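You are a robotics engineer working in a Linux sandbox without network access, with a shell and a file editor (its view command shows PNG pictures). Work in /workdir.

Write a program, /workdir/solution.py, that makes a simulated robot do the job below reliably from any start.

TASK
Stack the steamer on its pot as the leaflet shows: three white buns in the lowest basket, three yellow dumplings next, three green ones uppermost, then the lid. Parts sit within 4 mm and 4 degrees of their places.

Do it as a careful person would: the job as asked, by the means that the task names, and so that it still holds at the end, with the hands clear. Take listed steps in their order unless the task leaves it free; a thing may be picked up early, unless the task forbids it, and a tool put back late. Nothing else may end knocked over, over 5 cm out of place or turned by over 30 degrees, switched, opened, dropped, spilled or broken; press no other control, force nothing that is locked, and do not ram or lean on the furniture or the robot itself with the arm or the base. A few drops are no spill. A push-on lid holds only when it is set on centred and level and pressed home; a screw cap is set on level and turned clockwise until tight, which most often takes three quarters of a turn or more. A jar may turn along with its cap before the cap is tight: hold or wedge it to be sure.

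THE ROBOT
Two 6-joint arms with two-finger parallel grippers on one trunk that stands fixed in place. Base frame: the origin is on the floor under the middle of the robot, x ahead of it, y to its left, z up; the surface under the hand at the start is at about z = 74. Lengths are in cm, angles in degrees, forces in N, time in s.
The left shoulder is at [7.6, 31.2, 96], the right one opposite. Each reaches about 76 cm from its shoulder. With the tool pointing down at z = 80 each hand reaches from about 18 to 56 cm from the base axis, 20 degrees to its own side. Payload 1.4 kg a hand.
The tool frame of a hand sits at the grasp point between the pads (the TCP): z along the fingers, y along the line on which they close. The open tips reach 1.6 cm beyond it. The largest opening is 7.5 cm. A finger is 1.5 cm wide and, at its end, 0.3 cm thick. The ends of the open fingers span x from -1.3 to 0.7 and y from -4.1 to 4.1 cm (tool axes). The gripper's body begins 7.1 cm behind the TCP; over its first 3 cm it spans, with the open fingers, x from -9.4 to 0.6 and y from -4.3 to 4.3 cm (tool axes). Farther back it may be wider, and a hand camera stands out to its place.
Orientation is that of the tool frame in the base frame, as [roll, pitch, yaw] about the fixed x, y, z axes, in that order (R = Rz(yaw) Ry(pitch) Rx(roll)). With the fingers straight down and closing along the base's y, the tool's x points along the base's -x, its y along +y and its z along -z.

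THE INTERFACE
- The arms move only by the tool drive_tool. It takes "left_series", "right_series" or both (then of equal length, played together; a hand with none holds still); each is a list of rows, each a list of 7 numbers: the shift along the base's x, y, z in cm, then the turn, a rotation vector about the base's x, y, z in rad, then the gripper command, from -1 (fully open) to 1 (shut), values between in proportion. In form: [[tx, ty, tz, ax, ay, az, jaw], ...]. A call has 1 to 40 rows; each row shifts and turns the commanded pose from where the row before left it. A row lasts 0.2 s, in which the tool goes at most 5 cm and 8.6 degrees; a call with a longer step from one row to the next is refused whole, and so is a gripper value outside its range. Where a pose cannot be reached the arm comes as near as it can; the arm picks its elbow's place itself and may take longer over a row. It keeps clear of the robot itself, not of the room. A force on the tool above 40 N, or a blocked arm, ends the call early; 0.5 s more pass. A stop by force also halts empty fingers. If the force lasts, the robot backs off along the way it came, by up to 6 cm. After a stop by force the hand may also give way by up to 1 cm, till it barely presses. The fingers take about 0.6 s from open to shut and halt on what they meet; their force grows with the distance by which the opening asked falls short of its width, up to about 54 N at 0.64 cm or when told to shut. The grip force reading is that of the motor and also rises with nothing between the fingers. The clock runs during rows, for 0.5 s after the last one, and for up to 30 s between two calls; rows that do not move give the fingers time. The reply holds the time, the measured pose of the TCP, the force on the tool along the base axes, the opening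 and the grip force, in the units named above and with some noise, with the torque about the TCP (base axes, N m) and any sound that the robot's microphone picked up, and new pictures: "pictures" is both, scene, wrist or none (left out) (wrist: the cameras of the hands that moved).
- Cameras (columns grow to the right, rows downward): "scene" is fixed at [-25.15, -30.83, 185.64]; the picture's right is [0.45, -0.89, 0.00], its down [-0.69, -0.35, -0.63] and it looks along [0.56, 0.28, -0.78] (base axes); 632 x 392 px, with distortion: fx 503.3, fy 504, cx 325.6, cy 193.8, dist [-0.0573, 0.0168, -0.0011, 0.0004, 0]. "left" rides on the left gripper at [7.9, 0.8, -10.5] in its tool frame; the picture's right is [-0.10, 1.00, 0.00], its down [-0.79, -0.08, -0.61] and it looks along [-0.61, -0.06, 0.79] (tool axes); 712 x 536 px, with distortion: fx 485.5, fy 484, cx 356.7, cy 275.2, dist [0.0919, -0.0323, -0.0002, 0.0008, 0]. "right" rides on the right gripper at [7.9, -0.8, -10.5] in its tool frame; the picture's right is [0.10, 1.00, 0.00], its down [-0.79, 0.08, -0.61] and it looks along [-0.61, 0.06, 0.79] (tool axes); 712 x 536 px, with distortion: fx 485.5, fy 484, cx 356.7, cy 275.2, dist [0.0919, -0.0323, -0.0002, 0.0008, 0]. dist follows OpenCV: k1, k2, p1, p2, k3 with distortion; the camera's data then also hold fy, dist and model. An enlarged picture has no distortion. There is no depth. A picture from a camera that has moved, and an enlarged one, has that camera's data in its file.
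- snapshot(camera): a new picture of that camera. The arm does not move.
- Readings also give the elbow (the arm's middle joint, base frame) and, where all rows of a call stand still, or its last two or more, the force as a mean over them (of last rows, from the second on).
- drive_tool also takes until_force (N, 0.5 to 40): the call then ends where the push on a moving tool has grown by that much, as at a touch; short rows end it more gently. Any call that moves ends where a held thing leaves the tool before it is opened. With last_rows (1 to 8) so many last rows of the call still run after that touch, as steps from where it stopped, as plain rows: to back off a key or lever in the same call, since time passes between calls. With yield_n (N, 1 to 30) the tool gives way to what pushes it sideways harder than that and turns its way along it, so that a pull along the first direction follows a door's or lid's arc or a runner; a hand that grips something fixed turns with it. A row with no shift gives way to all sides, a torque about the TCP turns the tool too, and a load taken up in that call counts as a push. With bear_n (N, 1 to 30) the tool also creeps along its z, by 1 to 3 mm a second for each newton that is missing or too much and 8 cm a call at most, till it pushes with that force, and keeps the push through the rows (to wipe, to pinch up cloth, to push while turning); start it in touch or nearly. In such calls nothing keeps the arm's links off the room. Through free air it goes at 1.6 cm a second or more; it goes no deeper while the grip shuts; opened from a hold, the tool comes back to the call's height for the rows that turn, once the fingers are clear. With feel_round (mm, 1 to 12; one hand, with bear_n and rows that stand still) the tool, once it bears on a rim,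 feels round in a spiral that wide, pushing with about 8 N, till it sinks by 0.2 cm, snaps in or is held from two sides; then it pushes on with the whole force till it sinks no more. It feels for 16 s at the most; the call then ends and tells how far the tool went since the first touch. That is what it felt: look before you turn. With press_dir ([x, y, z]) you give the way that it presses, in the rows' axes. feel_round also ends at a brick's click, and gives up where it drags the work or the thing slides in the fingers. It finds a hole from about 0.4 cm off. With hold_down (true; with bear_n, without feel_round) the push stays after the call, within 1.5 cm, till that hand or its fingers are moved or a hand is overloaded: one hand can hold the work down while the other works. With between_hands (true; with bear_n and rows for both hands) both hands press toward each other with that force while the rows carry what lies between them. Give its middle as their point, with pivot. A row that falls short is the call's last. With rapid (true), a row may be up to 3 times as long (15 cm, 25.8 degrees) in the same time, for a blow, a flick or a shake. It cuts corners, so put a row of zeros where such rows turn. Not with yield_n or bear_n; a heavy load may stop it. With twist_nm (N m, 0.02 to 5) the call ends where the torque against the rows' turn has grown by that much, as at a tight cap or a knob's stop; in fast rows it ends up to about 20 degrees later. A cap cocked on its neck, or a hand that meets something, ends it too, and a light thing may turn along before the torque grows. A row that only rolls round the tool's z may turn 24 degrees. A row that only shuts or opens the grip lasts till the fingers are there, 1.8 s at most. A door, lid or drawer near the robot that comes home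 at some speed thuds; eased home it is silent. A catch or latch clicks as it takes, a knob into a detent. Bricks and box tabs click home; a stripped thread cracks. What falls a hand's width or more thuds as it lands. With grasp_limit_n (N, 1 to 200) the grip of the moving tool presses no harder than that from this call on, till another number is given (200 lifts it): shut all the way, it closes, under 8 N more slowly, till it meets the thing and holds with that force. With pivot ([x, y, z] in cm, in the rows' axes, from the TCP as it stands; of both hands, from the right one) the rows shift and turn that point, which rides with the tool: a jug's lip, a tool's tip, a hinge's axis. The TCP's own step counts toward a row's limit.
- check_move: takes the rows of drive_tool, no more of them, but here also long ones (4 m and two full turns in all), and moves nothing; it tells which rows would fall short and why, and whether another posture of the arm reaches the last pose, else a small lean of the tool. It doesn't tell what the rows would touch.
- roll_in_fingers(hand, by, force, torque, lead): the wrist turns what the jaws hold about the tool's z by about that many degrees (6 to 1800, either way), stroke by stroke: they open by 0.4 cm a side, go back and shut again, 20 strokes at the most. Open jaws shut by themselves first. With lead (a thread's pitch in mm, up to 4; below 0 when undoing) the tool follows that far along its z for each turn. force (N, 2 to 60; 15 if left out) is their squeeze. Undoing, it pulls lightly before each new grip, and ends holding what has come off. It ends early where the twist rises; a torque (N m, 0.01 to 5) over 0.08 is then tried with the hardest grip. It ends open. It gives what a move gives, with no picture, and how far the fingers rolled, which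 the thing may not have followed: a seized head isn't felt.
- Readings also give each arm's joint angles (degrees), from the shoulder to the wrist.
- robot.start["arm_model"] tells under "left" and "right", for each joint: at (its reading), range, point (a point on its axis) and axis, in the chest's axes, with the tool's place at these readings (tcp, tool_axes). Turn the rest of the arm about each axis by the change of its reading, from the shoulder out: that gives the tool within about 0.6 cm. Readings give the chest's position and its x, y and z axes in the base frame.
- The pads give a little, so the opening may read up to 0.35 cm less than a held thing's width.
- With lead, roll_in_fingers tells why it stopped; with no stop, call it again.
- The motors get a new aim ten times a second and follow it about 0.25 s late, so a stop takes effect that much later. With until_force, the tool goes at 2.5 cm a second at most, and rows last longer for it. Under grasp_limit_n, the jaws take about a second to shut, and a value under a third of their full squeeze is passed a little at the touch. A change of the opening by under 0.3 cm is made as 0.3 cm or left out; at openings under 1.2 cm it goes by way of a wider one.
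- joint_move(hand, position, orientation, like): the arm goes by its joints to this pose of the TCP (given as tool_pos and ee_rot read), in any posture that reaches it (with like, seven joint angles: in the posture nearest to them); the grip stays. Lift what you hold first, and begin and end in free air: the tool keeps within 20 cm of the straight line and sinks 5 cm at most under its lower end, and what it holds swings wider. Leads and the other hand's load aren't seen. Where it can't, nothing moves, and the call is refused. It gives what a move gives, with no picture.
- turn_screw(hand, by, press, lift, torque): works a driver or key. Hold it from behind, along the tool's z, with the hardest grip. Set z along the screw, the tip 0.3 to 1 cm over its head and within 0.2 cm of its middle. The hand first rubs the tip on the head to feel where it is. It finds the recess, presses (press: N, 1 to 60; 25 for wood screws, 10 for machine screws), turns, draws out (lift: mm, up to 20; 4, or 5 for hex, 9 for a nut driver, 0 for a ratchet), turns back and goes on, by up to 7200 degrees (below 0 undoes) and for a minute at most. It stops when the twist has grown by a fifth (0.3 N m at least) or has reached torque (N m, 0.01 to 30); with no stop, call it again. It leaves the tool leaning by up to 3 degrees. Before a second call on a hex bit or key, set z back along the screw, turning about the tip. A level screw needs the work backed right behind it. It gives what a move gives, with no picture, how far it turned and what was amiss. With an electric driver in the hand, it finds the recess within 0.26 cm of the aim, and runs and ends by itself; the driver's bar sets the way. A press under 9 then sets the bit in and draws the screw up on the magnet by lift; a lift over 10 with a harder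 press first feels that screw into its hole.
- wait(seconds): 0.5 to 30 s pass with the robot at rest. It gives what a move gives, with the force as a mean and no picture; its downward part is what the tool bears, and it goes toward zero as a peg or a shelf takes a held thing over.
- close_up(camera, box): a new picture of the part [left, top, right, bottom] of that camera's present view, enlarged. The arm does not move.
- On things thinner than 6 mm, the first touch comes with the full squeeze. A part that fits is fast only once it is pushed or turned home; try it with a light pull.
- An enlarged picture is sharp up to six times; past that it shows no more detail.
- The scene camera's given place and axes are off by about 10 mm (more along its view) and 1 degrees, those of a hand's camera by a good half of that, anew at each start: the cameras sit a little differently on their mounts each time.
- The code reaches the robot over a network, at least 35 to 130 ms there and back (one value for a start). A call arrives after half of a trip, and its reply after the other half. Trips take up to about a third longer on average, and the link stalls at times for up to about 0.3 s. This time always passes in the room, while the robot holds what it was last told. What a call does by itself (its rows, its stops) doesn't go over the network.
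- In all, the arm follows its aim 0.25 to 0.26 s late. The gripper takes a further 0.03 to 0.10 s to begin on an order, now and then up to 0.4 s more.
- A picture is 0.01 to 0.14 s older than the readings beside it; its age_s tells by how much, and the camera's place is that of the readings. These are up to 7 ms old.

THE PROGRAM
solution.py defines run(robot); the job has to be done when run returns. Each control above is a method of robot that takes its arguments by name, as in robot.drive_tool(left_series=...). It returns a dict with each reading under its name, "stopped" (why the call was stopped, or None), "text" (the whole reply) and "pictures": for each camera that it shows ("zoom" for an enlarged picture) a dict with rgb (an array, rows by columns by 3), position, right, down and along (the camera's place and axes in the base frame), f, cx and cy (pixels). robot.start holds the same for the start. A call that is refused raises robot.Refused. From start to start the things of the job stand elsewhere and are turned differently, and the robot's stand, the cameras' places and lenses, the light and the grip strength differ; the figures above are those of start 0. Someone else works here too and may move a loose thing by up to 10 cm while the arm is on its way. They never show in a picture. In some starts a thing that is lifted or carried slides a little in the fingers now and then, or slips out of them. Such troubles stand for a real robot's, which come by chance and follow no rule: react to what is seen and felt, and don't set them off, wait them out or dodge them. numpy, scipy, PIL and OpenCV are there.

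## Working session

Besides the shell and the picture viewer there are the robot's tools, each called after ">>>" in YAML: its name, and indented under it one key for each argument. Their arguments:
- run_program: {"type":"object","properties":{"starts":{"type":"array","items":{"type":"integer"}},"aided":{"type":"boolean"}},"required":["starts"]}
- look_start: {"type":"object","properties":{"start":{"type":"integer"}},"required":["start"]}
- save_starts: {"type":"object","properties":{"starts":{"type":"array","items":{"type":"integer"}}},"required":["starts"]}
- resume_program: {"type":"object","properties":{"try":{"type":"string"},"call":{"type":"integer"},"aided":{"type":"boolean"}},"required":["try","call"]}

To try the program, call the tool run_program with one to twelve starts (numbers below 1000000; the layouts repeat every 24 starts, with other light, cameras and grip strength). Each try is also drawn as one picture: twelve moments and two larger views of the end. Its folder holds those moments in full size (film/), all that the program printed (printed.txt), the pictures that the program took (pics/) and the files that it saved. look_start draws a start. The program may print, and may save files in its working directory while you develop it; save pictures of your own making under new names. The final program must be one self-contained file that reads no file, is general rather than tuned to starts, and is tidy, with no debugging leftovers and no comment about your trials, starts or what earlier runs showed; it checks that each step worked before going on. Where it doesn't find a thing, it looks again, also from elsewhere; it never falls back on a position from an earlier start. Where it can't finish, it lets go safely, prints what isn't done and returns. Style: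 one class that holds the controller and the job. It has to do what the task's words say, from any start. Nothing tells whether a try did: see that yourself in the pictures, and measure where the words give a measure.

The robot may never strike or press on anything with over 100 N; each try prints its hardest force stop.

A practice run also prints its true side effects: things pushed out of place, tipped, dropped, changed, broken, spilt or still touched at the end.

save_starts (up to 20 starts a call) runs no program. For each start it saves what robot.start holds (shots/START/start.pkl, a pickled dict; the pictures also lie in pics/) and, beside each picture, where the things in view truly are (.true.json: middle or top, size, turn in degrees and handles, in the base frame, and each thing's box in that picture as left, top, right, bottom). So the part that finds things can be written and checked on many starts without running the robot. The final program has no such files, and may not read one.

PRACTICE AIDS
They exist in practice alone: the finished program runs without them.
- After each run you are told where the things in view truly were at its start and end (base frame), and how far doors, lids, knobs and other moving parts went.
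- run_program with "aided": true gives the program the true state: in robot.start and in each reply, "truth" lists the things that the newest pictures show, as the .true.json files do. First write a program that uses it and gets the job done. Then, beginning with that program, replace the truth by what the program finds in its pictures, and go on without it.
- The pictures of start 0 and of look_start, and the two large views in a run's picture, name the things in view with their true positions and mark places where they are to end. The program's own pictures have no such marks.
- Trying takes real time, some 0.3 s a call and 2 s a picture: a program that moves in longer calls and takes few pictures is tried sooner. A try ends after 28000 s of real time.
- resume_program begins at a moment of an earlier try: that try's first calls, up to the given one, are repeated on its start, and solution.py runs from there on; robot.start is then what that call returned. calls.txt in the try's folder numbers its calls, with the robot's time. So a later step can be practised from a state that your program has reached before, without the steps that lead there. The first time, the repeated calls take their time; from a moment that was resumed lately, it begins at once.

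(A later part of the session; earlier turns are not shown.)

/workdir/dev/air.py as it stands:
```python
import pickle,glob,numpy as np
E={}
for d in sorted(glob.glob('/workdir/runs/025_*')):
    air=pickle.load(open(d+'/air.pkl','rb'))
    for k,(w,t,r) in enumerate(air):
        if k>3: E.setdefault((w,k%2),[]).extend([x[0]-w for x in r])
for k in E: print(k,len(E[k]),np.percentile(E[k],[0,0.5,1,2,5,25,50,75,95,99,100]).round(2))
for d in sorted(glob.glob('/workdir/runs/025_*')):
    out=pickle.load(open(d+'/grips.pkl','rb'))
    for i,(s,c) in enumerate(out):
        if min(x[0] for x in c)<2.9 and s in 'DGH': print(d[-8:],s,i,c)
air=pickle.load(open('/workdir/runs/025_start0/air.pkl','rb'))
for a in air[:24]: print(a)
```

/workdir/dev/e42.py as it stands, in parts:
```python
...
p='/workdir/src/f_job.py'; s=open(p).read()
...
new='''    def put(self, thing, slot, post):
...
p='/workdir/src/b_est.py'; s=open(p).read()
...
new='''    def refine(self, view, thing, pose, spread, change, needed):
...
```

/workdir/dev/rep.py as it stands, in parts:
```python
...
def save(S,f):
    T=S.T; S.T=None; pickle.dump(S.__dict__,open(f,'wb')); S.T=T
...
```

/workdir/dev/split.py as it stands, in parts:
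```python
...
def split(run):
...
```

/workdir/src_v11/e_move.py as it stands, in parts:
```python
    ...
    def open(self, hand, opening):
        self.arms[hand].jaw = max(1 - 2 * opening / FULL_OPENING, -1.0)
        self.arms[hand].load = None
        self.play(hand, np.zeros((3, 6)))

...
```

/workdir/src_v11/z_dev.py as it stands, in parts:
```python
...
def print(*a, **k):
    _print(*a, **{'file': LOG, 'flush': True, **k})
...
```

>>> run_program:
  starts: [88,89,90,91,92,93,94,95,96,97,98,99]

```text
start 88: the program ran to its end; ended at 1207 s after 612 calls; force stops 0; side effects: none; picture: runs/043_start88/film.png
truly, at the start (base frame, cm): steamer pot middle [63.3, 3.9, 77.0], turned -135.0 degrees; steamer basket middle [74.7, 39.1, 76.9], turned -137.0 degrees; pork bun middle [59.3, 23.1, 76.9], turned -94.0 degrees; pork bun middle [40.6, 12.6, 76.9], turned 106.0 degrees; pork bun middle [53.6, 17.2, 76.9], turned -14.0 degrees; steamer basket middle [79.4, 18.2, 76.9], turned -115.0 degrees; shumai dumpling middle [34.9, 6.7, 76.8], turned -174.0 degrees; shumai dumpling middle [57.7, 30.3, 76.8], turned -134.0 degrees; shumai dumpling middle [47.9, 11.3, 76.8], turned 66.0 degrees; steamer basket middle [47.2, -13.5, 76.9], turned -73.0 degrees; cabbage dumpling middle [52.0, 24.4, 76.8], turned -54.0 degrees; cabbage dumpling middle [42.2, 5.4, 76.8], turned 146.0 degrees; cabbage dumpling middle [46.3, 18.5, 76.8], turned 26.0 degrees; steamer lid middle [27.6, -7.6, 76.9], turned -133.0 degrees; dumpling board middle [48.6, 16.4, 74.6], turned -134.0 degrees
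truly, at the end (base frame, cm): steamer pot middle [63.3, 3.9, 77.0], turned -135.0 degrees; steamer basket middle [63.4, 4.0, 82.1], turned -135.0 degrees; steamer basket middle [63.3, 4.1, 87.1], turned -135.0 degrees; steamer basket middle [63.2, 3.9, 92.1], turned -135.0 degrees; steamer lid middle [63.3, 3.9, 97.1], turned 176.0 degrees; knurled nut middle [15.7, -44.0, 74.7], turned -135.0 degrees; bearing block middle [16.3, -53.0, 75.6], turned -135.0 degrees; bridge bar middle [9.0, -54.0, 74.6], turned -135.0 degrees; side frame middle [5.1, -57.8, 78.4], turned -135.0 degrees; dumpling board middle [48.6, 16.4, 74.6], turned -134.0 degrees
The basket is 1.3 mm and 0.2 degrees off its place.
Setback: a bun is no longer where it was.
The bun is 1.7 mm and 0.2 degrees off its place.
The bun is 1.1 mm and 0.2 degrees off its place.
The bun is 2.2 mm and 0.2 degrees off its place.
The basket is 1.3 mm and 0.1 degrees off its place.
The shumai is 1.1 mm and 0.1 degrees off its place.
The shumai is 2.5 mm and 0.1 degrees off its place.
The shumai is 1.1 mm and 0.1 degrees off its place.
The basket is 1.1 mm and 0.2 degrees off its place.
The green is 1.9 mm and 0.1 degrees off its place.
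The green is 1.0 mm and 0.2 degrees off its place.
The green is 2.2 mm and 0.2 degrees off its place.
The lid is 0.7 mm and 0.1 degrees off its place.
The steamer is stacked.

start 89: the program ran to its end; ended at 1097 s after 589 calls; force stops 0; side effects: none; picture: runs/043_start89/film.png
truly, at the start (base frame, cm): steamer pot middle [63.3, 3.9, 77.0], turned -135.0 degrees; steamer basket middle [74.7, 37.0, 76.9], turned -135.0 degrees; pork bun middle [61.9, 22.7, 76.9], turned -95.0 degrees; pork bun middle [43.0, 12.6, 76.9], turned 105.0 degrees; pork bun middle [56.1, 16.9, 76.9], turned -15.0 degrees; steamer basket middle [80.5, 18.4, 76.9], turned -121.0 degrees; shumai dumpling middle [37.2, 6.8, 76.8], turned -175.0 degrees; shumai dumpling middle [60.4, 30.0, 76.8], turned -135.0 degrees; shumai dumpling middle [50.3, 11.1, 76.8], turned 65.0 degrees; steamer basket middle [49.0, -12.2, 76.9], turned -95.0 degrees; cabbage dumpling middle [54.6, 24.2, 76.8], turned -55.0 degrees; cabbage dumpling middle [44.5, 5.3, 76.8], turned 145.0 degrees; cabbage dumpling middle [48.8, 18.4, 76.8], turned 25.0 degrees; steamer lid middle [27.7, -8.7, 76.9], turned -130.0 degrees; dumpling board middle [51.0, 16.2, 74.6], turned -135.0 degrees
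truly, at the end (base frame, cm): steamer pot middle [63.3, 3.9, 77.0], turned -135.0 degrees; steamer basket middle [63.3, 4.0, 82.1], turned -136.0 degrees; steamer basket middle [63.3, 4.0, 87.1], turned -135.0 degrees; steamer basket middle [63.1, 3.9, 92.1], turned -135.0 degrees; steamer lid middle [63.1, 4.0, 97.1], turned 173.0 degrees; knurled nut middle [15.7, -44.0, 74.7], turned -135.0 degrees; knurled nut middle [20.5, -48.8, 74.7], turned -135.0 degrees; dough ramp middle [17.7, -62.2, 76.9], turned -135.0 degrees; dumpling board middle [51.0, 16.2, 74.6], turned -135.0 degrees
The basket is 1.9 mm and 0.1 degrees off its place.
The bun is 2.5 mm and 0.1 degrees off its place.
The bun is 2.1 mm and 0.1 degrees off its place.
The bun is 1.4 mm and 0.1 degrees off its place.
The basket is 1.3 mm and 0.1 degrees off its place.
The shumai is 2.4 mm and 0.0 degrees off its place.
The shumai is 2.5 mm and 0.0 degrees off its place.
The shumai is 1.7 mm and 0.0 degrees off its place.
The basket is 2.2 mm and 0.1 degrees off its place.
Setback: the green slipped out of the left hand.
The green is 1.9 mm and 0.0 degrees off its place.
The green is 2.3 mm and 0.1 degrees off its place.
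The green is 1.9 mm and 0.1 degrees off its place.
The lid is 1.8 mm and 0.1 degrees off its place.
The steamer is stacked.

start 90: the program ran to its end; ended at 1292 s after 673 calls; force stops 0; side effects: none; picture: runs/043_start90/film.png
truly, at the start (base frame, cm): steamer pot middle [63.3, 3.9, 77.0], turned -135.0 degrees; steamer basket middle [76.7, 40.8, 76.9], turned -129.0 degrees; pork bun middle [62.6, 24.9, 76.9], turned -95.0 degrees; pork bun middle [43.8, 14.6, 76.9], turned 105.0 degrees; pork bun middle [56.9, 19.0, 76.9], turned -15.0 degrees; steamer basket middle [81.0, 18.9, 76.9], turned -114.0 degrees; shumai dumpling middle [38.1, 8.8, 76.8], turned -175.0 degrees; shumai dumpling middle [61.1, 32.1, 76.8], turned -135.0 degrees; shumai dumpling middle [51.1, 13.2, 76.8], turned 65.0 degrees; steamer basket middle [49.0, -12.2, 76.9], turned -95.0 degrees; cabbage dumpling middle [55.3, 26.3, 76.8], turned -55.0 degrees; cabbage dumpling middle [45.4, 7.3, 76.8], turned 145.0 degrees; cabbage dumpling middle [49.6, 20.4, 76.8], turned 25.0 degrees; steamer lid middle [29.1, -6.8, 76.9], turned -136.0 degrees; dumpling board middle [51.8, 18.3, 74.6], turned -135.0 degrees
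truly, at the end (base frame, cm): steamer pot middle [63.3, 3.9, 77.0], turned -135.0 degrees; steamer basket middle [63.3, 4.0, 82.1], turned -135.0 degrees; steamer basket middle [63.2, 3.9, 87.1], turned -135.0 degrees; steamer basket middle [63.3, 3.9, 92.1], turned -135.0 degrees; steamer lid middle [63.2, 3.8, 97.1], turned 171.0 degrees; knurled nut middle [20.5, -48.8, 74.7], turned -135.0 degrees; dough ramp middle [17.7, -62.2, 76.9], turned -135.0 degrees; dumpling board middle [51.8, 18.3, 74.6], turned -135.0 degrees
The basket is 0.7 mm and 0.2 degrees off its place.
The bun is 2.5 mm and 0.1 degrees off its place.
The bun is 1.4 mm and 0.1 degrees off its place.
The bun is 1.5 mm and 0.1 degrees off its place.
The basket is 1.4 mm and 0.2 degrees off its place.
The shumai is 1.0 mm and 0.1 degrees off its place.
The shumai is 2.7 mm and 0.1 degrees off its place.
The shumai is 2.6 mm and 0.1 degrees off its place.
The basket is 1.2 mm and 0.2 degrees off its place.
The green is 1.7 mm and 0.1 degrees off its place.
The green is 1.3 mm and 0.1 degrees off its place.
The green is 2.0 mm and 0.1 degrees off its place.
The lid is 1.8 mm and 0.1 degrees off its place.
The steamer is stacked.

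start 91: the program ran to its end; ended at 1069 s after 547 calls; force stops 0; side effects: none; picture: runs/043_start91/film.png
truly, at the start (base frame, cm): steamer pot middle [63.3, 3.9, 77.0], turned -135.0 degrees; steamer basket middle [76.5, 39.5, 76.9], turned -132.0 degrees; pork bun middle [60.4, 23.7, 76.9], turned -93.0 degrees; pork bun middle [41.8, 13.1, 76.9], turned 107.0 degrees; pork bun middle [54.7, 17.8, 76.9], turned -13.0 degrees; steamer basket middle [79.4, 18.2, 76.9], turned -115.0 degrees; shumai dumpling middle [36.2, 7.1, 76.8], turned -173.0 degrees; shumai dumpling middle [58.7, 31.0, 76.8], turned -133.0 degrees; shumai dumpling middle [49.1, 11.8, 76.8], turned 67.0 degrees; steamer basket middle [47.1, -15.4, 76.9], turned -80.0 degrees; cabbage dumpling middle [53.0, 25.0, 76.8], turned -53.0 degrees; cabbage dumpling middle [43.5, 5.8, 76.8], turned 147.0 degrees; cabbage dumpling middle [47.4, 19.0, 76.8], turned 27.0 degrees; steamer lid middle [29.3, -5.5, 76.9], turned -138.0 degrees; dumpling board middle [49.7, 16.9, 74.6], turned -133.0 degrees
truly, at the end (base frame, cm): steamer pot middle [63.3, 3.9, 77.0], turned -135.0 degrees; steamer basket middle [63.4, 3.8, 82.1], turned -135.0 degrees; steamer basket middle [63.4, 3.8, 87.1], turned -135.0 degrees; steamer basket middle [63.5, 3.9, 92.1], turned -135.0 degrees; steamer lid middle [63.5, 3.9, 97.1], turned -41.0 degrees; dumpling board middle [49.7, 16.9, 74.6], turned -133.0 degrees
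The basket is 1.4 mm and 0.2 degrees off its place.
The bun is 2.0 mm and 0.2 degrees off its place.
The bun is 1.6 mm and 0.2 degrees off its place.
The bun is 1.3 mm and 0.2 degrees off its place.
The basket is 1.8 mm and 0.2 degrees off its place.
The shumai is 1.4 mm and 0.1 degrees off its place.
The shumai is 1.2 mm and 0.1 degrees off its place.
The shumai is 1.2 mm and 0.1 degrees off its place.
The basket is 1.5 mm and 0.2 degrees off its place.
The green is 2.2 mm and 0.2 degrees off its place.
The green is 1.7 mm and 0.2 degrees off its place.
The green is 1.3 mm and 0.2 degrees off its place.
The lid is 2.4 mm and 0.3 degrees off its place.
The steamer is stacked.

start 92: the program ran to its end; ended at 1206 s after 651 calls; force stops 0; side effects: st bun1 broken; picture: runs/043_start92/film.png
truly, at the start (base frame, cm): steamer pot middle [63.3, 3.9, 77.0], turned -135.0 degrees; steamer basket middle [75.8, 40.8, 76.9], turned -139.0 degrees; pork bun middle [60.3, 22.5, 76.9], turned -96.0 degrees; pork bun middle [41.3, 12.7, 76.9], turned 104.0 degrees; pork bun middle [54.5, 16.8, 76.9], turned -16.0 degrees; steamer basket middle [80.7, 15.4, 76.9], turned -138.0 degrees; shumai dumpling middle [35.4, 7.0, 76.8], turned -176.0 degrees; shumai dumpling middle [59.0, 29.8, 76.8], turned -136.0 degrees; shumai dumpling middle [48.6, 11.1, 76.8], turned 64.0 degrees; steamer basket middle [47.8, -14.7, 76.9], turned -107.0 degrees; cabbage dumpling middle [53.1, 24.1, 76.8], turned -56.0 degrees; cabbage dumpling middle [42.7, 5.4, 76.8], turned 144.0 degrees; cabbage dumpling middle [47.2, 18.4, 76.8], turned 24.0 degrees; steamer lid middle [30.0, -6.6, 76.9], turned -135.0 degrees; dumpling board middle [49.4, 16.2, 74.6],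 turned -136.0 degrees
truly, at the end (base frame, cm): steamer pot middle [63.3, 3.9, 77.0], turned -135.0 degrees; steamer basket middle [63.2, 3.9, 82.1], turned -135.0 degrees; steamer basket middle [63.2, 3.9, 87.1], turned -135.0 degrees; steamer basket middle [63.1, 3.9, 92.1], turned -135.0 degrees; steamer lid middle [63.1, 3.9, 97.1], turned 144.0 degrees; dumpling board middle [49.4, 16.2, 74.6], turned -136.0 degrees
The basket is 0.5 mm and 0.2 degrees off its place.
The bun is 1.2 mm and 0.2 degrees off its place.
The bun is 1.8 mm and 0.2 degrees off its place.
The bun is 0.6 mm and 0.2 degrees off its place.
Setback: the left hand was stopped.
Setback: a basket is no longer where it was.
The basket is 0.3 mm and 0.2 degrees off its place.
The shumai is 1.1 mm and 0.1 degrees off its place.
The shumai is 2.2 mm and 0.2 degrees off its place.
The shumai is 1.1 mm and 0.1 degrees off its place.
The basket is 1.3 mm and 0.2 degrees off its place.
The green is 2.5 mm and 0.1 degrees off its place.
The green is 1.0 mm and 0.1 degrees off its place.
The green is 1.2 mm and 0.1 degrees off its place.
The lid is 1.3 mm and 0.1 degrees off its place.
The steamer is stacked.

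start 93: the program ran to its end; ended at 1115 s after 589 calls; force stops 0; side effects: none; picture: runs/043_start93/film.png
truly, at the start (base frame, cm): steamer pot middle [63.3, 3.9, 77.0], turned -135.0 degrees; steamer basket middle [72.7, 38.1, 76.9], turned -136.0 degrees; pork bun middle [61.9, 23.1, 76.9], turned -95.0 degrees; pork bun middle [43.0, 13.1, 76.9], turned 105.0 degrees; pork bun middle [56.1, 17.3, 76.9], turned -15.0 degrees; steamer basket middle [79.5, 20.3, 76.9], turned -137.0 degrees; shumai dumpling middle [37.2, 7.3, 76.8], turned -175.0 degrees; shumai dumpling middle [60.5, 30.4, 76.8], turned -135.0 degrees; shumai dumpling middle [50.3, 11.6, 76.8], turned 65.0 degrees; steamer basket middle [49.0, -12.2, 76.9], turned -95.0 degrees; cabbage dumpling middle [54.6, 24.6, 76.8], turned -55.0 degrees; cabbage dumpling middle [44.5, 5.8, 76.8], turned 145.0 degrees; cabbage dumpling middle [48.8, 18.9, 76.8], turned 25.0 degrees; steamer lid middle [27.9, -7.6, 76.9], turned -142.0 degrees; dumpling board middle [51.0, 16.7, 74.6], turned -135.0 degrees; knurled nut middle [15.7, -44.0, 74.7], turned -135.0 degrees
truly, at the end (base frame, cm): steamer pot middle [63.3, 3.9, 77.0], turned -135.0 degrees; steamer basket middle [63.3, 4.0, 82.1], turned -135.0 degrees; steamer basket middle [63.2, 3.9, 87.1], turned -136.0 degrees; steamer basket middle [63.2, 3.9, 92.1], turned -135.0 degrees; steamer lid middle [63.2, 3.9, 97.1], turned 166.0 degrees; knurled nut middle [15.7, -44.0, 74.7], turned -135.0 degrees; knurled nut middle [20.5, -48.8, 74.7], turned -135.0 degrees; bearing block middle [16.3, -53.0, 75.6], turned -135.0 degrees; bridge bar middle [9.0, -54.0, 74.6], turned -135.0 degrees; dough ramp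 middle [17.7, -62.2, 76.9], turned -135.0 degrees; side frame middle [5.1, -57.8, 78.4], turned -135.0 degrees; dumpling board middle [51.0, 16.7, 74.6], turned -135.0 degrees
The basket is 0.7 mm and 0.2 degrees off its place.
The bun is 0.9 mm and 0.1 degrees off its place.
The bun is 2.3 mm and 0.1 degrees off its place.
The bun is 0.8 mm and 0.1 degrees off its place.
The basket is 1.2 mm and 0.8 degrees off its place.
The shumai is 1.7 mm and 0.1 degrees off its place.
The shumai is 0.6 mm and 0.1 degrees off its place.
The shumai is 2.6 mm and 0.1 degrees off its place.
The basket is 1.1 mm and 0.1 degrees off its place.
Setback: the green slipped out of the left hand.
The green is 1.0 mm and 0.1 degrees off its place.
The green is 1.6 mm and 0.1 degrees off its place.
The green is 1.6 mm and 0.1 degrees off its place.
The lid is 0.7 mm and 0.1 degrees off its place.
The steamer is stacked.

start 94: the program ran to its end; ended at 1030 s after 521 calls; force stops 0; side effects: none; picture: runs/043_start94/film.png
truly, at the start (base frame, cm): steamer pot middle [63.3, 3.9, 77.0], turned -135.0 degrees; steamer basket middle [74.3, 39.0, 76.9], turned -129.0 degrees; pork bun middle [60.2, 22.0, 76.9], turned -95.0 degrees; pork bun middle [41.3, 11.8, 76.9], turned 105.0 degrees; pork bun middle [54.4, 16.2, 76.9], turned -15.0 degrees; steamer basket middle [78.5, 19.1, 76.9], turned -135.0 degrees; shumai dumpling middle [35.5, 6.0, 76.8], turned -175.0 degrees; shumai dumpling middle [58.7, 29.3, 76.8], turned -135.0 degrees; shumai dumpling middle [48.6, 10.4, 76.8], turned 65.0 degrees; steamer basket middle [48.8, -15.3, 76.9], turned -82.0 degrees; cabbage dumpling middle [52.9, 23.5, 76.8], turned -55.0 degrees; cabbage dumpling middle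 [42.8, 4.6, 76.8], turned 145.0 degrees; cabbage dumpling middle [47.1, 17.7, 76.8], turned 25.0 degrees; steamer lid middle [28.5, -6.3, 76.9], turned -138.0 degrees; dumpling board middle [49.3, 15.5, 74.6], turned -135.0 degrees; knurled nut middle [15.7, -44.0, 74.7], turned -135.0 degrees
truly, at the end (base frame, cm): steamer pot middle [63.3, 3.9, 77.0], turned -135.0 degrees; steamer basket middle [63.4, 3.9, 82.1], turned -135.0 degrees; steamer basket middle [63.5, 4.0, 87.1], turned -135.0 degrees; steamer basket middle [63.4, 4.0, 92.1], turned -135.0 degrees; steamer lid middle [63.3, 4.0, 97.1], turned 173.0 degrees; knurled nut middle [15.7, -44.0, 74.7], turned -135.0 degrees; knurled nut middle [20.5, -48.8, 74.7], turned -135.0 degrees; bearing block middle [16.3, -53.0, 75.6], turned -135.0 degrees; bridge bar middle [9.0, -54.0, 74.6], turned -135.0 degrees; dough ramp middle [17.7, -62.2, 76.9], turned -135.0 degrees; side frame middle [5.1, -57.8, 78.4], turned -135.0 degrees; dumpling board middle [49.3, 15.5, 74.6], turned -135.0 degrees
The basket is 1.8 mm and 0.1 degrees off its place.
The bun is 1.7 mm and 0.1 degrees off its place.
The bun is 2.8 mm and 0.1 degrees off its place.
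The bun is 1.8 mm and 0.1 degrees off its place.
The basket is 2.2 mm and 0.7 degrees off its place.
The shumai is 1.8 mm and 0.1 degrees off its place.
The shumai is 1.3 mm and 0.1 degrees off its place.
The shumai is 2.1 mm and 0.1 degrees off its place.
The basket is 1.8 mm and 0.4 degrees off its place.
The green is 1.8 mm and 0.1 degrees off its place.
The green is 1.3 mm and 0.1 degrees off its place.
The green is 1.6 mm and 0.1 degrees off its place.
The lid is 1.2 mm and 0.1 degrees off its place.
The steamer is stacked.

start 95: the program ran to its end; ended at 1050 s after 558 calls; force stops 0; side effects: st bun1 broken; picture: runs/043_start95/film.png
truly, at the start (base frame, cm): steamer pot middle [63.3, 3.9, 77.0], turned -135.0 degrees; steamer basket middle [75.6, 41.6, 76.9], turned -135.0 degrees; pork bun middle [61.2, 23.4, 76.9], turned -96.0 degrees; pork bun middle [42.1, 13.7, 76.9], turned 104.0 degrees; pork bun middle [55.3, 17.7, 76.9], turned -16.0 degrees; steamer basket middle [79.4, 18.2, 76.9], turned -115.0 degrees; shumai dumpling middle [36.2, 8.0, 76.8], turned -176.0 degrees; shumai dumpling middle [59.9, 30.7, 76.8], turned -136.0 degrees; shumai dumpling middle [49.4, 12.1, 76.8], turned 64.0 degrees; steamer basket middle [49.0, -12.2, 76.9], turned -95.0 degrees; cabbage dumpling middle [53.9, 25.1, 76.8], turned -56.0 degrees; cabbage dumpling middle [43.5, 6.4, 76.8], turned 144.0 degrees; cabbage dumpling middle [48.0, 19.4, 76.8], turned 24.0 degrees; steamer lid middle [26.8, -8.9, 76.9], turned -139.0 degrees; dumpling board middle [50.2, 17.1, 74.6], turned -136.0 degrees
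truly, at the end (base frame, cm): steamer pot middle [63.3, 3.9, 77.0], turned -135.0 degrees; steamer basket middle [63.3, 3.9, 82.1], turned -135.0 degrees; steamer basket middle [63.3, 3.8, 87.1], turned -135.0 degrees; steamer basket middle [63.2, 3.9, 92.1], turned -136.0 degrees; steamer lid middle [63.2, 3.9, 97.1], turned 160.0 degrees; knurled nut middle [15.7, -44.0, 74.7], turned -135.0 degrees; knurled nut middle [20.5, -48.8, 74.7], turned -135.0 degrees; bearing block middle [16.3, -53.0, 75.6], turned -135.0 degrees; bridge bar middle [9.0, -54.0, 74.6], turned -135.0 degrees; dough ramp middle [17.7, -62.2, 76.9], turned -135.0 degrees; side frame middle [5.1, -57.8, 78.4], turned -135.0 degrees; dumpling board middle [50.6, 16.8, 74.6], turned -135.0 degrees
The basket is 0.3 mm and 0.4 degrees off its place.
The bun is 2.7 mm and 0.2 degrees off its place.
The bun is 2.7 mm and 0.2 degrees off its place.
The bun is 2.1 mm and 0.2 degrees off its place.
The basket is 1.2 mm and 0.2 degrees off its place.
The shumai is 1.5 mm and 0.1 degrees off its place.
The shumai is 1.9 mm and 0.2 degrees off its place.
The shumai is 1.6 mm and 0.1 degrees off its place.
The basket is 2.0 mm and 0.3 degrees off its place.
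The green is 1.5 mm and 0.1 degrees off its place.
The green is 2.1 mm and 0.1 degrees off its place.
The green is 2.3 mm and 0.1 degrees off its place.
The lid is 1.7 mm and 0.1 degrees off its place.
The steamer is stacked.

start 96: the program ran to its end; ended at 1018 s after 527 calls; force stops 0; side effects: none; picture: runs/043_start96/film.png
truly, at the start (base frame, cm): steamer pot middle [63.3, 3.9, 77.0], turned -135.0 degrees; steamer basket middle [71.9, 37.6, 76.9], turned -135.0 degrees; pork bun middle [60.1, 21.7, 76.9], turned -96.0 degrees; pork bun middle [41.0, 12.0, 76.9], turned 104.0 degrees; pork bun middle [54.2, 16.0, 76.9], turned -16.0 degrees; steamer basket middle [80.5, 16.2, 76.9], turned -124.0 degrees; shumai dumpling middle [35.1, 6.3, 76.8], turned -176.0 degrees; shumai dumpling middle [58.8, 29.0, 76.8], turned -136.0 degrees; shumai dumpling middle [48.2, 10.3, 76.8], turned 64.0 degrees; steamer basket middle [46.4, -15.9, 76.9], turned -70.0 degrees; cabbage dumpling middle [52.8, 23.3, 76.8], turned -56.0 degrees; cabbage dumpling middle [42.3, 4.7, 76.8], turned 144.0 degrees; cabbage dumpling middle [46.9, 17.6, 76.8], turned 24.0 degrees; steamer lid middle [27.6, -7.6, 76.9], turned -133.0 degrees; dumpling board middle [49.1, 15.4, 74.6], turned -136.0 degrees; knurled nut middle [15.7, -44.0, 74.7], turned -135.0 degrees
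truly, at the end (base frame, cm): steamer pot middle [63.3, 3.9, 77.0], turned -135.0 degrees; steamer basket middle [63.3, 3.9, 82.1], turned -135.0 degrees; steamer basket middle [63.3, 3.9, 87.1], turned -135.0 degrees; steamer basket middle [63.3, 3.9, 92.1], turned -136.0 degrees; steamer lid middle [63.2, 3.9, 97.1], turned 142.0 degrees; knurled nut middle [15.7, -44.0, 74.7], turned -135.0 degrees; knurled nut middle [20.5, -48.8, 74.7], turned -135.0 degrees; bearing block middle [16.3, -53.0, 75.6], turned -135.0 degrees; dough ramp middle [17.7, -62.2, 76.9], turned -135.0 degrees; side frame middle [5.1, -57.8, 78.4], turned -135.0 degrees; dumpling board middle [49.1, 15.4, 74.6], turned -136.0 degrees
The basket is 0.2 mm and 0.2 degrees off its place.
The bun is 0.5 mm and 0.1 degrees off its place.
The bun is 1.8 mm and 0.1 degrees off its place.
The bun is 1.6 mm and 0.1 degrees off its place.
The basket is 1.4 mm and 0.4 degrees off its place.
The shumai is 1.7 mm and 0.2 degrees off its place.
The shumai is 1.5 mm and 0.2 degrees off its place.
The shumai is 2.3 mm and 0.2 degrees off its place.
The basket is 0.4 mm and 0.3 degrees off its place.
The green is 1.7 mm and 0.2 degrees off its place.
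The green is 2.6 mm and 0.2 degrees off its place.
The green is 0.9 mm and 0.2 degrees off its place.
The lid is 1.2 mm and 0.2 degrees off its place.
The steamer is stacked.

start 97: the program ran to its end; ended at 1124 s after 575 calls; force stops 0; side effects: none; picture: runs/043_start97/film.png
truly, at the start (base frame, cm): steamer pot middle [63.3, 3.9, 77.0], turned -135.0 degrees; steamer basket middle [73.8, 38.1, 76.9], turned -141.0 degrees; pork bun middle [61.4, 23.5, 76.9], turned -98.0 degrees; pork bun middle [42.0, 14.3, 76.9], turned 102.0 degrees; pork bun middle [55.3, 18.0, 76.9], turned -18.0 degrees; steamer basket middle [80.6, 16.4, 76.9], turned -136.0 degrees; shumai dumpling middle [36.0, 8.7, 76.8], turned -178.0 degrees; shumai dumpling middle [60.2, 30.9, 76.8], turned -138.0 degrees; shumai dumpling middle [49.3, 12.5, 76.8], turned 62.0 degrees; steamer basket middle [49.0, -12.2, 76.9], turned -95.0 degrees; cabbage dumpling middle [54.2, 25.3, 76.8], turned -58.0 degrees; cabbage dumpling middle [43.2, 6.9, 76.8], turned 142.0 degrees; cabbage dumpling middle [48.1, 19.8, 76.8], turned 22.0 degrees; steamer lid middle [30.2, -7.6, 76.9], turned -135.0 degrees; dumpling board middle [50.2, 17.5, 74.6], turned -138.0 degrees; knurled nut middle [15.7, -44.0, 74.7], turned -135.0 degrees
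truly, at the end (base frame, cm): steamer pot middle [63.3, 3.9, 77.0], turned -135.0 degrees; steamer basket middle [63.3, 4.0, 82.1], turned -135.0 degrees; steamer basket middle [63.3, 4.0, 92.1], turned -135.0 degrees; steamer basket middle [63.3, 4.0, 87.1], turned -135.0 degrees; steamer lid middle [63.3, 3.9, 97.1], turned 136.0 degrees; knurled nut middle [15.7, -44.0, 74.7], turned -135.0 degrees; knurled nut middle [20.5, -48.8, 74.7], turned -135.0 degrees; bearing block middle [16.3, -53.0, 75.6], turned -135.0 degrees; bridge bar middle [9.0, -54.0, 74.6], turned -135.0 degrees; dough ramp middle [17.7, -62.2, 76.9], turned -135.0 degrees; side frame middle [5.1, -57.8, 78.4], turned -135.0 degrees; dumpling board middle [50.2, 17.5, 74.6], turned -138.0 degrees
The basket is 1.2 mm and 0.1 degrees off its place.
The bun is 0.9 mm and 0.2 degrees off its place.
The bun is 2.5 mm and 0.2 degrees off its place.
The bun is 1.4 mm and 0.2 degrees off its place.
The basket is 0.9 mm and 0.2 degrees off its place.
The shumai is 1.2 mm and 0.1 degrees off its place.
The shumai is 2.4 mm and 0.1 degrees off its place.
The shumai is 1.2 mm and 0.1 degrees off its place.
The basket is 1.2 mm and 0.2 degrees off its place.
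The green is 0.8 mm and 0.1 degrees off its place.
The green is 1.5 mm and 0.1 degrees off its place.
The green is 2.3 mm and 0.1 degrees off its place.
The lid is 1.6 mm and 0.1 degrees off its place.
The steamer is stacked.

start 98: the program ran to its end; ended at 999 s after 516 calls; force stops 0; side effects: none; picture: runs/043_start98/film.png
truly, at the start (base frame, cm): steamer pot middle [63.3, 3.9, 77.0], turned -135.0 degrees; steamer basket middle [74.3, 38.6, 76.9], turned -136.0 degrees; pork bun middle [61.6, 23.4, 76.9], turned -96.0 degrees; pork bun middle [42.5, 13.8, 76.9], turned 104.0 degrees; pork bun middle [55.7, 17.8, 76.9], turned -16.0 degrees; steamer basket middle [80.1, 15.5, 76.9], turned -135.0 degrees; shumai dumpling middle [36.6, 8.2, 76.8], turned -176.0 degrees; shumai dumpling middle [60.3, 30.8, 76.8], turned -136.0 degrees; shumai dumpling middle [49.8, 12.1, 76.8], turned 64.0 degrees; steamer basket middle [47.8, -14.8, 76.9], turned -96.0 degrees; cabbage dumpling middle [54.4, 25.1, 76.8], turned -56.0 degrees; cabbage dumpling middle [43.8, 6.5, 76.8], turned 144.0 degrees; cabbage dumpling middle [48.5, 19.5, 76.8], turned 24.0 degrees; steamer lid middle [29.3, -7.3, 76.9], turned -129.0 degrees
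truly, at the end (base frame, cm): steamer pot middle [63.3, 3.9, 77.0], turned -135.0 degrees; steamer basket middle [63.3, 4.0, 82.1], turned -135.0 degrees; steamer basket middle [63.3, 3.9, 87.1], turned -135.0 degrees; steamer basket middle [63.3, 3.9, 92.1], turned -135.0 degrees; steamer lid middle [63.2, 3.9, 97.1], turned 150.0 degrees; dumpling board middle [51.2, 16.6, 74.6], turned -136.0 degrees
The basket is 0.6 mm and 0.2 degrees off its place.
The bun is 2.9 mm and 0.1 degrees off its place.
The bun is 1.0 mm and 0.1 degrees off its place.
The bun is 1.0 mm and 0.1 degrees off its place.
The basket is 0.6 mm and 0.1 degrees off its place.
The shumai is 0.7 mm and 0.0 degrees off its place.
The shumai is 2.1 mm and 0.0 degrees off its place.
The shumai is 1.9 mm and 0.0 degrees off its place.
The basket is 0.8 mm and 0.1 degrees off its place.
The green is 1.6 mm and 0.0 degrees off its place.
The green is 1.9 mm and 0.0 degrees off its place.
The green is 0.4 mm and 0.0 degrees off its place.
The lid is 1.4 mm and 0.1 degrees off its place.
The steamer is stacked.

start 99: the program ran to its end; ended at 1073 s after 557 calls; force stops 0; side effects: st jade1 broken; picture: runs/043_start99/film.png
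truly, at the start (base frame, cm): steamer pot middle [63.3, 3.9, 77.0], turned -135.0 degrees; steamer basket middle [75.1, 40.1, 76.9], turned -137.0 degrees; pork bun middle [61.9, 22.7, 76.9], turned -95.0 degrees; pork bun middle [43.0, 12.6, 76.9], turned 105.0 degrees; pork bun middle [56.1, 16.9, 76.9], turned -15.0 degrees; steamer basket middle [79.0, 20.0, 76.9], turned -138.0 degrees; shumai dumpling middle [37.2, 6.8, 76.8], turned -175.0 degrees; shumai dumpling middle [60.4, 30.0, 76.8], turned -135.0 degrees; shumai dumpling middle [50.3, 11.1, 76.8], turned 65.0 degrees; steamer basket middle [46.4, -16.3, 76.9], turned -82.0 degrees; cabbage dumpling middle [54.6, 24.2, 76.8], turned -55.0 degrees; cabbage dumpling middle [44.5, 5.3, 76.8], turned 145.0 degrees; cabbage dumpling middle [48.8, 18.4, 76.8], turned 25.0 degrees; steamer lid middle [26.2, -9.6, 76.9], turned -131.0 degrees; dumpling board middle [51.0, 16.2, 74.6], turned -135.0 degrees
truly, at the end (base frame, cm): steamer pot middle [63.3, 3.9, 77.0], turned -135.0 degrees; steamer basket middle [63.3, 3.9, 82.1], turned -135.0 degrees; steamer basket middle [63.3, 3.9, 87.1], turned -136.0 degrees; steamer basket middle [63.3, 3.9, 92.1], turned -135.0 degrees; steamer lid middle [63.2, 3.9, 97.1], turned 175.0 degrees; knurled nut middle [15.7, -44.0, 74.7], turned -135.0 degrees; knurled nut middle [20.5, -48.8, 74.7], turned -135.0 degrees; bearing block middle [16.3, -53.0, 75.6], turned -135.0 degrees; dough ramp middle [17.7, -62.2, 76.9], turned -135.0 degrees; side frame middle [5.1, -57.8, 78.4], turned -135.0 degrees; dumpling board middle [51.0, 16.2, 74.6], turned -135.0 degrees
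The basket is 0.2 mm and 0.2 degrees off its place.
Setback: the left hand was stopped.
The bun is 2.7 mm and 0.1 degrees off its place.
The bun is 0.7 mm and 0.1 degrees off its place.
The bun is 1.6 mm and 0.1 degrees off its place.
The basket is 0.7 mm and 0.7 degrees off its place.
The shumai is 2.1 mm and 0.1 degrees off its place.
The shumai is 2.4 mm and 0.1 degrees off its place.
The shumai is 0.7 mm and 0.1 degrees off its place.
The basket is 0.4 mm and 0.2 degrees off its place.
The green is 2.1 mm and 0.1 degrees off its place.
The green is 1.2 mm and 0.1 degrees off its place.
The green is 0.9 mm and 0.1 degrees off its place.
The lid is 1.2 mm and 0.1 degrees off its place.
The steamer is stacked.
```

```bash
cd /workdir/runs/043_start92; ls | head; ls pics | sed -n 30,34p; cat pics/$(ls pics | grep json | sed -n 30p) | head -c 700; echo; cat > /workdir/dev/cl.py <<'EOF'
import sys,glob
for d in sorted(glob.glob('/workdir/runs/%s_*'%sys.argv[1])):
    C=[(int(l.split()[0]),float(l.split()[1]),l.split()[3]) for l in open(d+'/calls.txt')]
    out=[]
    for i in range(1,len(C)-2):
        if C[i][2]=='drive_tool' and C[i+1][2]=='wait' and C[i+2][2]!='snapshot': out.append('%d(%.1f)'%(C[i][0],C[i][1]-C[i-1][1]))
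    print(d[-2:],len(out),' '.join(out))
EOF
python /workdir/dev/cl.py 043;python /workdir/dev/cl.py 041
```

```text
calls.txt
film
film.png
pics
printed.txt
solution.py
048_right.png
060_left.json
060_left.png
065_left.json
065_left.png
{"position": [46.64, 27.6, 78.81], "right": [0.8183, 0.5263, 0.2311], "down": [-0.1822, -0.1439, 0.9727], "along": [0.5452, -0.8381, -0.0219], "f": 485.5, "cx": 356.7, "cy": 275.2, "fy": 484.0, "dist": [0.0919, -0.0323, -0.0002, 0.0008, 0], "model": "radial", "age_s": 0.036}
88 15 54(5.4) 96(5.9) 131(5.8) 191(5.3) 239(5.8) 284(5.4) 325(5.8) 328(4.6) 361(5.9) 395(5.8) 432(5.5) 476(6.0) 505(5.9) 541(5.9) 581(5.7)
89 14 56(5.3) 100(5.8) 136(5.9) 169(5.1) 223(5.4) 265(5.7) 293(6.0) 321(5.7) 364(5.3) 404(5.8) 432(5.2) 471(5.2) 501(5.2) 554(5.5)
90 17 55(5.4) 97(5.8) 131(5.8) 166(5.2) 210(4.8) 254(5.4) 302(6.0) 339(6.0) 376(5.8) 379(4.6) 382(4.6) 422(5.0) 463(5.6) 508(6.0) 548(5.8) 582(5.4) 627(5.5)
91 13 56(5.2) 100(5.8) 135(6.0) 168(5.3) 209(5.2) 255(6.1) 284(5.8) 318(5.8) 359(5.4) 404(5.8) 431(5.2) 471(5.8) 515(5.2)
92 15 59(5.3) 103(6.0) 133(4.9) 136(4.6) 168(5.7) 254(5.1) 296(5.7) 326(5.7) 359(6.0) 402(5.6) 446(5.8) 479(5.2) 518(5.1) 564(4.6) 620(5.6)
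93 15 56(5.4) 100(5.8) 135(5.8) 176(5.2) 226(5.2) 270(5.8) 273(4.6) 307(5.6) 337(5.8) 374(5.4) 417(5.7) 457(5.8) 485(5.2) 511(5.1) 554(5.6)
94 13 55(5.4) 97(5.8) 129(5.8) 160(5.2) 201(5.4) 245(6.2) 276(5.8) 304(5.8) 341(5.4) 385(5.8) 415(5.8) 448(5.2) 490(5.6)
95 13 56(5.3) 99(5.7) 138(5.9) 171(6.3) 221(5.4) 264(5.9) 299(5.7) 333(5.8) 376(5.4) 416(5.9) 448(5.8) 481(5.0) 526(5.5)
96 14 55(5.4) 101(5.8) 132(5.2) 163(5.6) 201(5.4) 244(5.8) 247(4.6) 276(5.8) 303(5.8) 347(5.4) 393(5.8) 423(5.2) 452(5.1) 494(5.6)
97 15 54(5.4) 109(6.0) 143(6.0) 176(5.0) 217(5.5) 271(6.0) 303(5.9) 306(4.6) 340(5.8) 381(5.2) 430(5.9) 433(4.7) 470(5.0) 501(5.2) 545(5.6)
98 13 54(5.2) 93(5.8) 123(5.2) 159(5.8) 202(5.2) 243(6.0) 273(6.0) 303(5.8) 343(5.2) 385(5.8) 417(5.6) 445(5.7) 484(5.2)
99 13 54(5.8) 98(5.8) 136(5.8) 165(5.1) 212(5.4) 258(5.8) 293(5.8) 328(5.7) 365(5.6) 405(5.8) 435(5.7) 488(5.6) 525(5.6)
76 13 55(5.4) 96(5.8) 133(6.0) 168(5.8) 221(5.6) 265(5.8) 303(5.8) 335(6.1) 378(5.4) 420(5.8) 449(5.8) 483(5.1) 523(5.6)
77 14 54(5.4) 98(5.8) 131(6.0) 159(5.2) 162(4.6) 211(5.4) 255(6.0) 285(5.8) 314(6.1) 358(5.4) 399(5.8) 428(5.8) 463(5.6) 504(5.6)
78 18 55(5.4) 99(5.8) 197(5.8) 230(5.8) 258(5.4) 308(5.0) 359(5.4) 404(5.8) 436(5.8) 463(5.8) 466(4.6) 509(5.8) 549(5.6) 597(5.7) 633(5.6) 663(5.8) 711(4.8) 764(5.6)
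79 15 56(5.3) 101(5.7) 132(5.9) 159(5.7) 213(5.4) 256(5.7) 292(5.9) 326(5.9) 366(5.3) 410(5.8) 441(5.1) 488(5.2) 521(5.7) 560(5.0) 603(5.4)
80 13 54(5.4) 98(5.8) 129(5.8) 160(5.1) 217(5.3) 260(6.0) 287(5.6) 330(6.0) 372(5.3) 420(5.8) 446(5.8) 478(5.6) 519(5.8)
81 9 55(5.3) 128(5.8) 158(6.1) 189(5.2) 252(5.4) 293(5.8) 324(5.8) 354(5.8) 391(5.2)
82 13 59(5.4) 105(5.8) 138(6.0) 173(5.0) 224(5.4) 273(5.6) 302(5.8) 335(6.0) 376(5.4) 416(5.8) 455(5.8) 488(5.6) 527(5.6)
83 13 59(5.1) 102(5.7) 135(5.8) 170(5.6) 222(5.2) 268(5.8) 296(5.8) 326(6.0) 371(5.2) 416(5.7) 446(5.2) 478(5.7) 520(5.4)
84 14 60(5.5) 106(6.2) 143(5.8) 179(5.8) 229(5.4) 273(5.8) 303(5.8) 335(5.8) 380(5.4) 428(5.7) 466(5.7) 536(5.1) 576(4.8) 638(5.4)
85 13 56(5.5) 105(5.8) 135(6.0) 172(5.6) 219(5.3) 265(6.0) 295(5.8) 325(5.8) 364(5.2) 406(6.0) 436(5.0) 466(5.2) 510(5.6)
86 14 54(5.4) 97(5.8) 129(5.8) 132(4.6) 164(5.0) 217(5.4) 267(5.8) 300(5.8) 331(5.8) 375(5.4) 419(5.6) 464(5.7) 496(5.2) 540(5.4)
87 14 56(5.3) 101(5.6) 136(5.7) 178(5.4) 225(5.2) 267(5.8) 297(6.0) 335(5.7) 381(5.2) 428(5.8) 458(5.0) 490(5.2) 531(5.1) 577(5.2)
```

```bash
cd /workdir/dev; cat > held.py <<'EOF'
import sys,glob,os
from PIL import Image, ImageDraw
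def pics(run):
    d='/workdir/runs/'+run
    C=[(int(l.split()[0]),float(l.split()[1]),l.split()[3]) for l in open(d+'/calls.txt')]
    F=[f for f in sorted(glob.glob(d+'/pics/*.png'),key=lambda f:int(os.path.basename(f).split('_')[0])) if '/000_' not in f]
    S=[c[0] for c in C if c[2]=='snapshot']; assert len(S)==len(F)
    return list(zip(S,F))
rows=[]
for run,calls in (('043_start92',(103,136,168)),('043_start95',(99,138,171)),('043_start99',(405,435,488))):
    P=pics(run); row=[]
    for c in calls:
        nxt=[p for p in P if p[0]>c]; hand=nxt[0][1].split('_')[-1]
        row+=[p for p in nxt if p[1].endswith(hand)][:2]
    rows.append(row)
W=Image.new('RGB',(6*300,3*260))
for j,row in enumerate(rows):
    for i,(c,f) in enumerate(row):
        im=Image.open(f).crop((180,140,480,400)).point(lambda v:int(255*(v/255)**.6)); ImageDraw.Draw(im).text((4,4),str(c),fill=(255,0,0)); W.paste(im,(i*300,j*260))
W.save('/tmp/m.png')
EOF
python held.py
```

```text
(no output)
```

View /tmp/m.png

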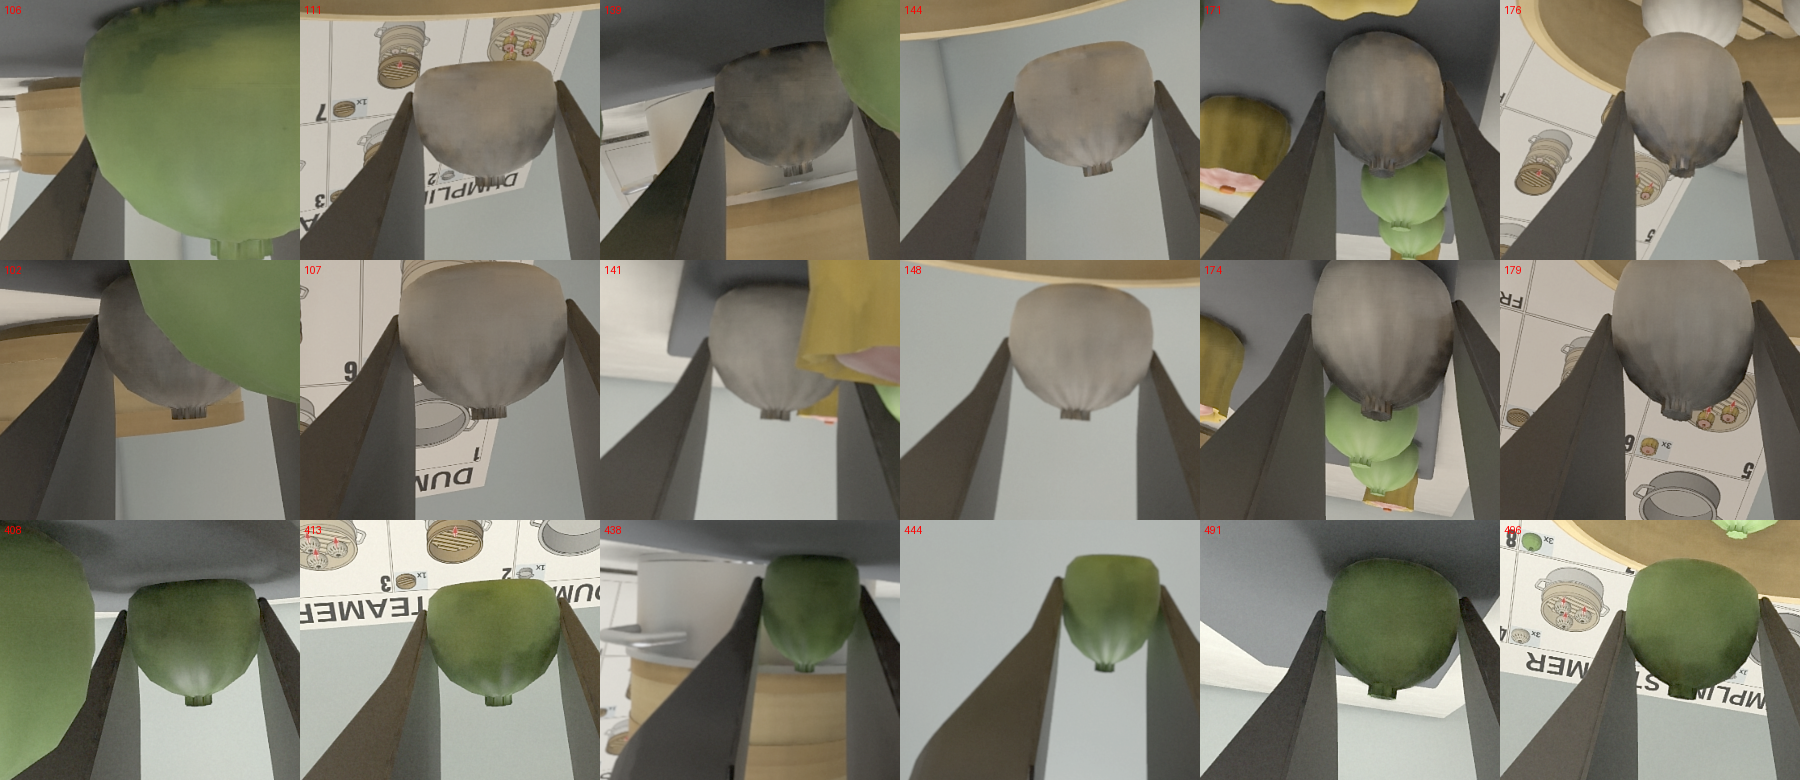

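```bash
cd /workdir/dev; python air.py 2>&1 | cut -c1-200 | head -44; cat air2.py; python air2.py | cut -c1-200 | head -30; sed -n 1,12p g2.py | cut -c1-200
```

```text
(4.15, 0) 456 [-0.06 -0.06 -0.06 -0.06 -0.06 -0.06 -0.06 -0.05 -0.04 -0.04 -0.04]
(4.15, 1) 456 [-0.06 -0.06 -0.06 -0.06 -0.06 -0.06 -0.06 -0.05 -0.04 -0.04 -0.04]
(3.2, 0) 456 [-0.02 -0.02 -0.02 -0.02 -0.02 -0.01  0.    0.    0.01  0.01  0.01]
(3.2, 1) 456 [-0.02 -0.02 -0.02 -0.02 -0.02 -0.01  0.    0.    0.01  0.01  0.01]
5_start4 G 4 [(4.16, 0.0, False, 182.9), (3.66, 0.1, False, 183.8), (2.59, 10.8, True, 184.7), (3.33, 0.0, False, 185.6)]
5_start7 H 36 [(4.19, 0.1, False, 341.8), (3.5, 0.2, False, 342.8), (2.64, 11.9, True, 343.6)]
(4.15, 1.0, [(4.09, 0.1), (4.09, 0.1)])
(4.15, 1.8, [(4.09, 0.1), (4.09, 0.0)])
(3.2, 2.9, [(3.19, 0.1), (3.19, 0.0)])
(3.2, 3.7, [(3.19, 0.1), (3.19, 0.1)])
(4.15, 4.7, [(4.09, 0.0), (4.09, 0.1)])
(4.15, 5.5, [(4.09, 0.0), (4.09, 0.0)])
(3.2, 6.5, [(3.19, 0.0), (3.19, 0.0)])
(3.2, 7.3, [(3.19, 0.0), (3.19, 0.0)])
(4.15, 8.3, [(4.09, 0.0), (4.09, 0.0)])
(4.15, 9.2, [(4.09, 0.0), (4.09, 0.0)])
(3.2, 10.0, [(3.19, 0.0), (3.19, 0.0)])
(3.2, 10.8, [(3.19, 0.1), (3.19, 0.0)])
(4.15, 11.9, [(4.09, 0.1), (4.09, 0.2)])
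(4.15, 12.7, [(4.09, 0.0), (4.09, 0.1)])
(3.2, 13.5, [(3.19, 0.3), (3.19, 0.0)])
(3.2, 14.3, [(3.19, 0.0), (3.19, 0.1)])
(4.15, 15.4, [(4.09, 0.1), (4.09, 0.0)])
(4.15, 16.2, [(4.09, 0.0), (4.09, 0.1)])
(3.2, 17.4, [(3.19, 0.0), (3.19, 0.1)])
(3.2, 18.2, [(3.19, 0.1), (3.19, 0.1)])
(4.15, 19.2, [(4.09, 0.1), (4.09, 0.0)])
(4.15, 20.1, [(4.09, 0.1), (4.09, 0.1)])
(3.2, 21.1, [(3.19, 0.1), (3.19, 0.0)])
(3.2, 21.9, [(3.19, 0.1), (3.19, 0.0)])
import pickle,glob,numpy as np,sys
for d in sorted(glob.glob('/workdir/runs/025_*')):
    out=pickle.load(open(d+'/grips.pkl','rb'))
    for S in sys.argv[1]:
        C=[c for s,c in out if s==S]
        if C: print(S,d[-2:],' | '.join(' '.join('%.2f/%.1f%s'%(x[0],x[1],'!'*x[2]) for x in c[1:]) for c in C[:int(sys.argv[2])]))

def EXPERIMENT(S):
    R = S.robot; out = []; air = []
    group = int(R.start['left_tool_pos'][0] * 100 + R.start['right_tool_pos'][1] * 100) % 2
    for i in range(20):
        for w, z in ((4.15, 0.02), (4.15, -0.02), (3.2, 0.02), (3.2, -0.02)):
            row = [[0, 0, z, 0, 0, 0, 1 - 2 * w / 7.5]]
            r = R.drive_tool(left_series=row, right_series=row)
            air.append((w, r['clock'], [(r[h + '_gripper_width'], r[h + '_grip_force']) for h in HANDS]))
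    pickle.dump(air, open('air.pkl', 'wb'))
    for h in HANDS: S.open(h, 7.5)
    S.lay_out(); S.survey()Traceback (most recent call last):
  File "/workdir/dev/air2.py", line 4, in <module>
    for S in sys.argv[1]:
             ~~~~~~~~^^^
IndexError: list index out of range
```

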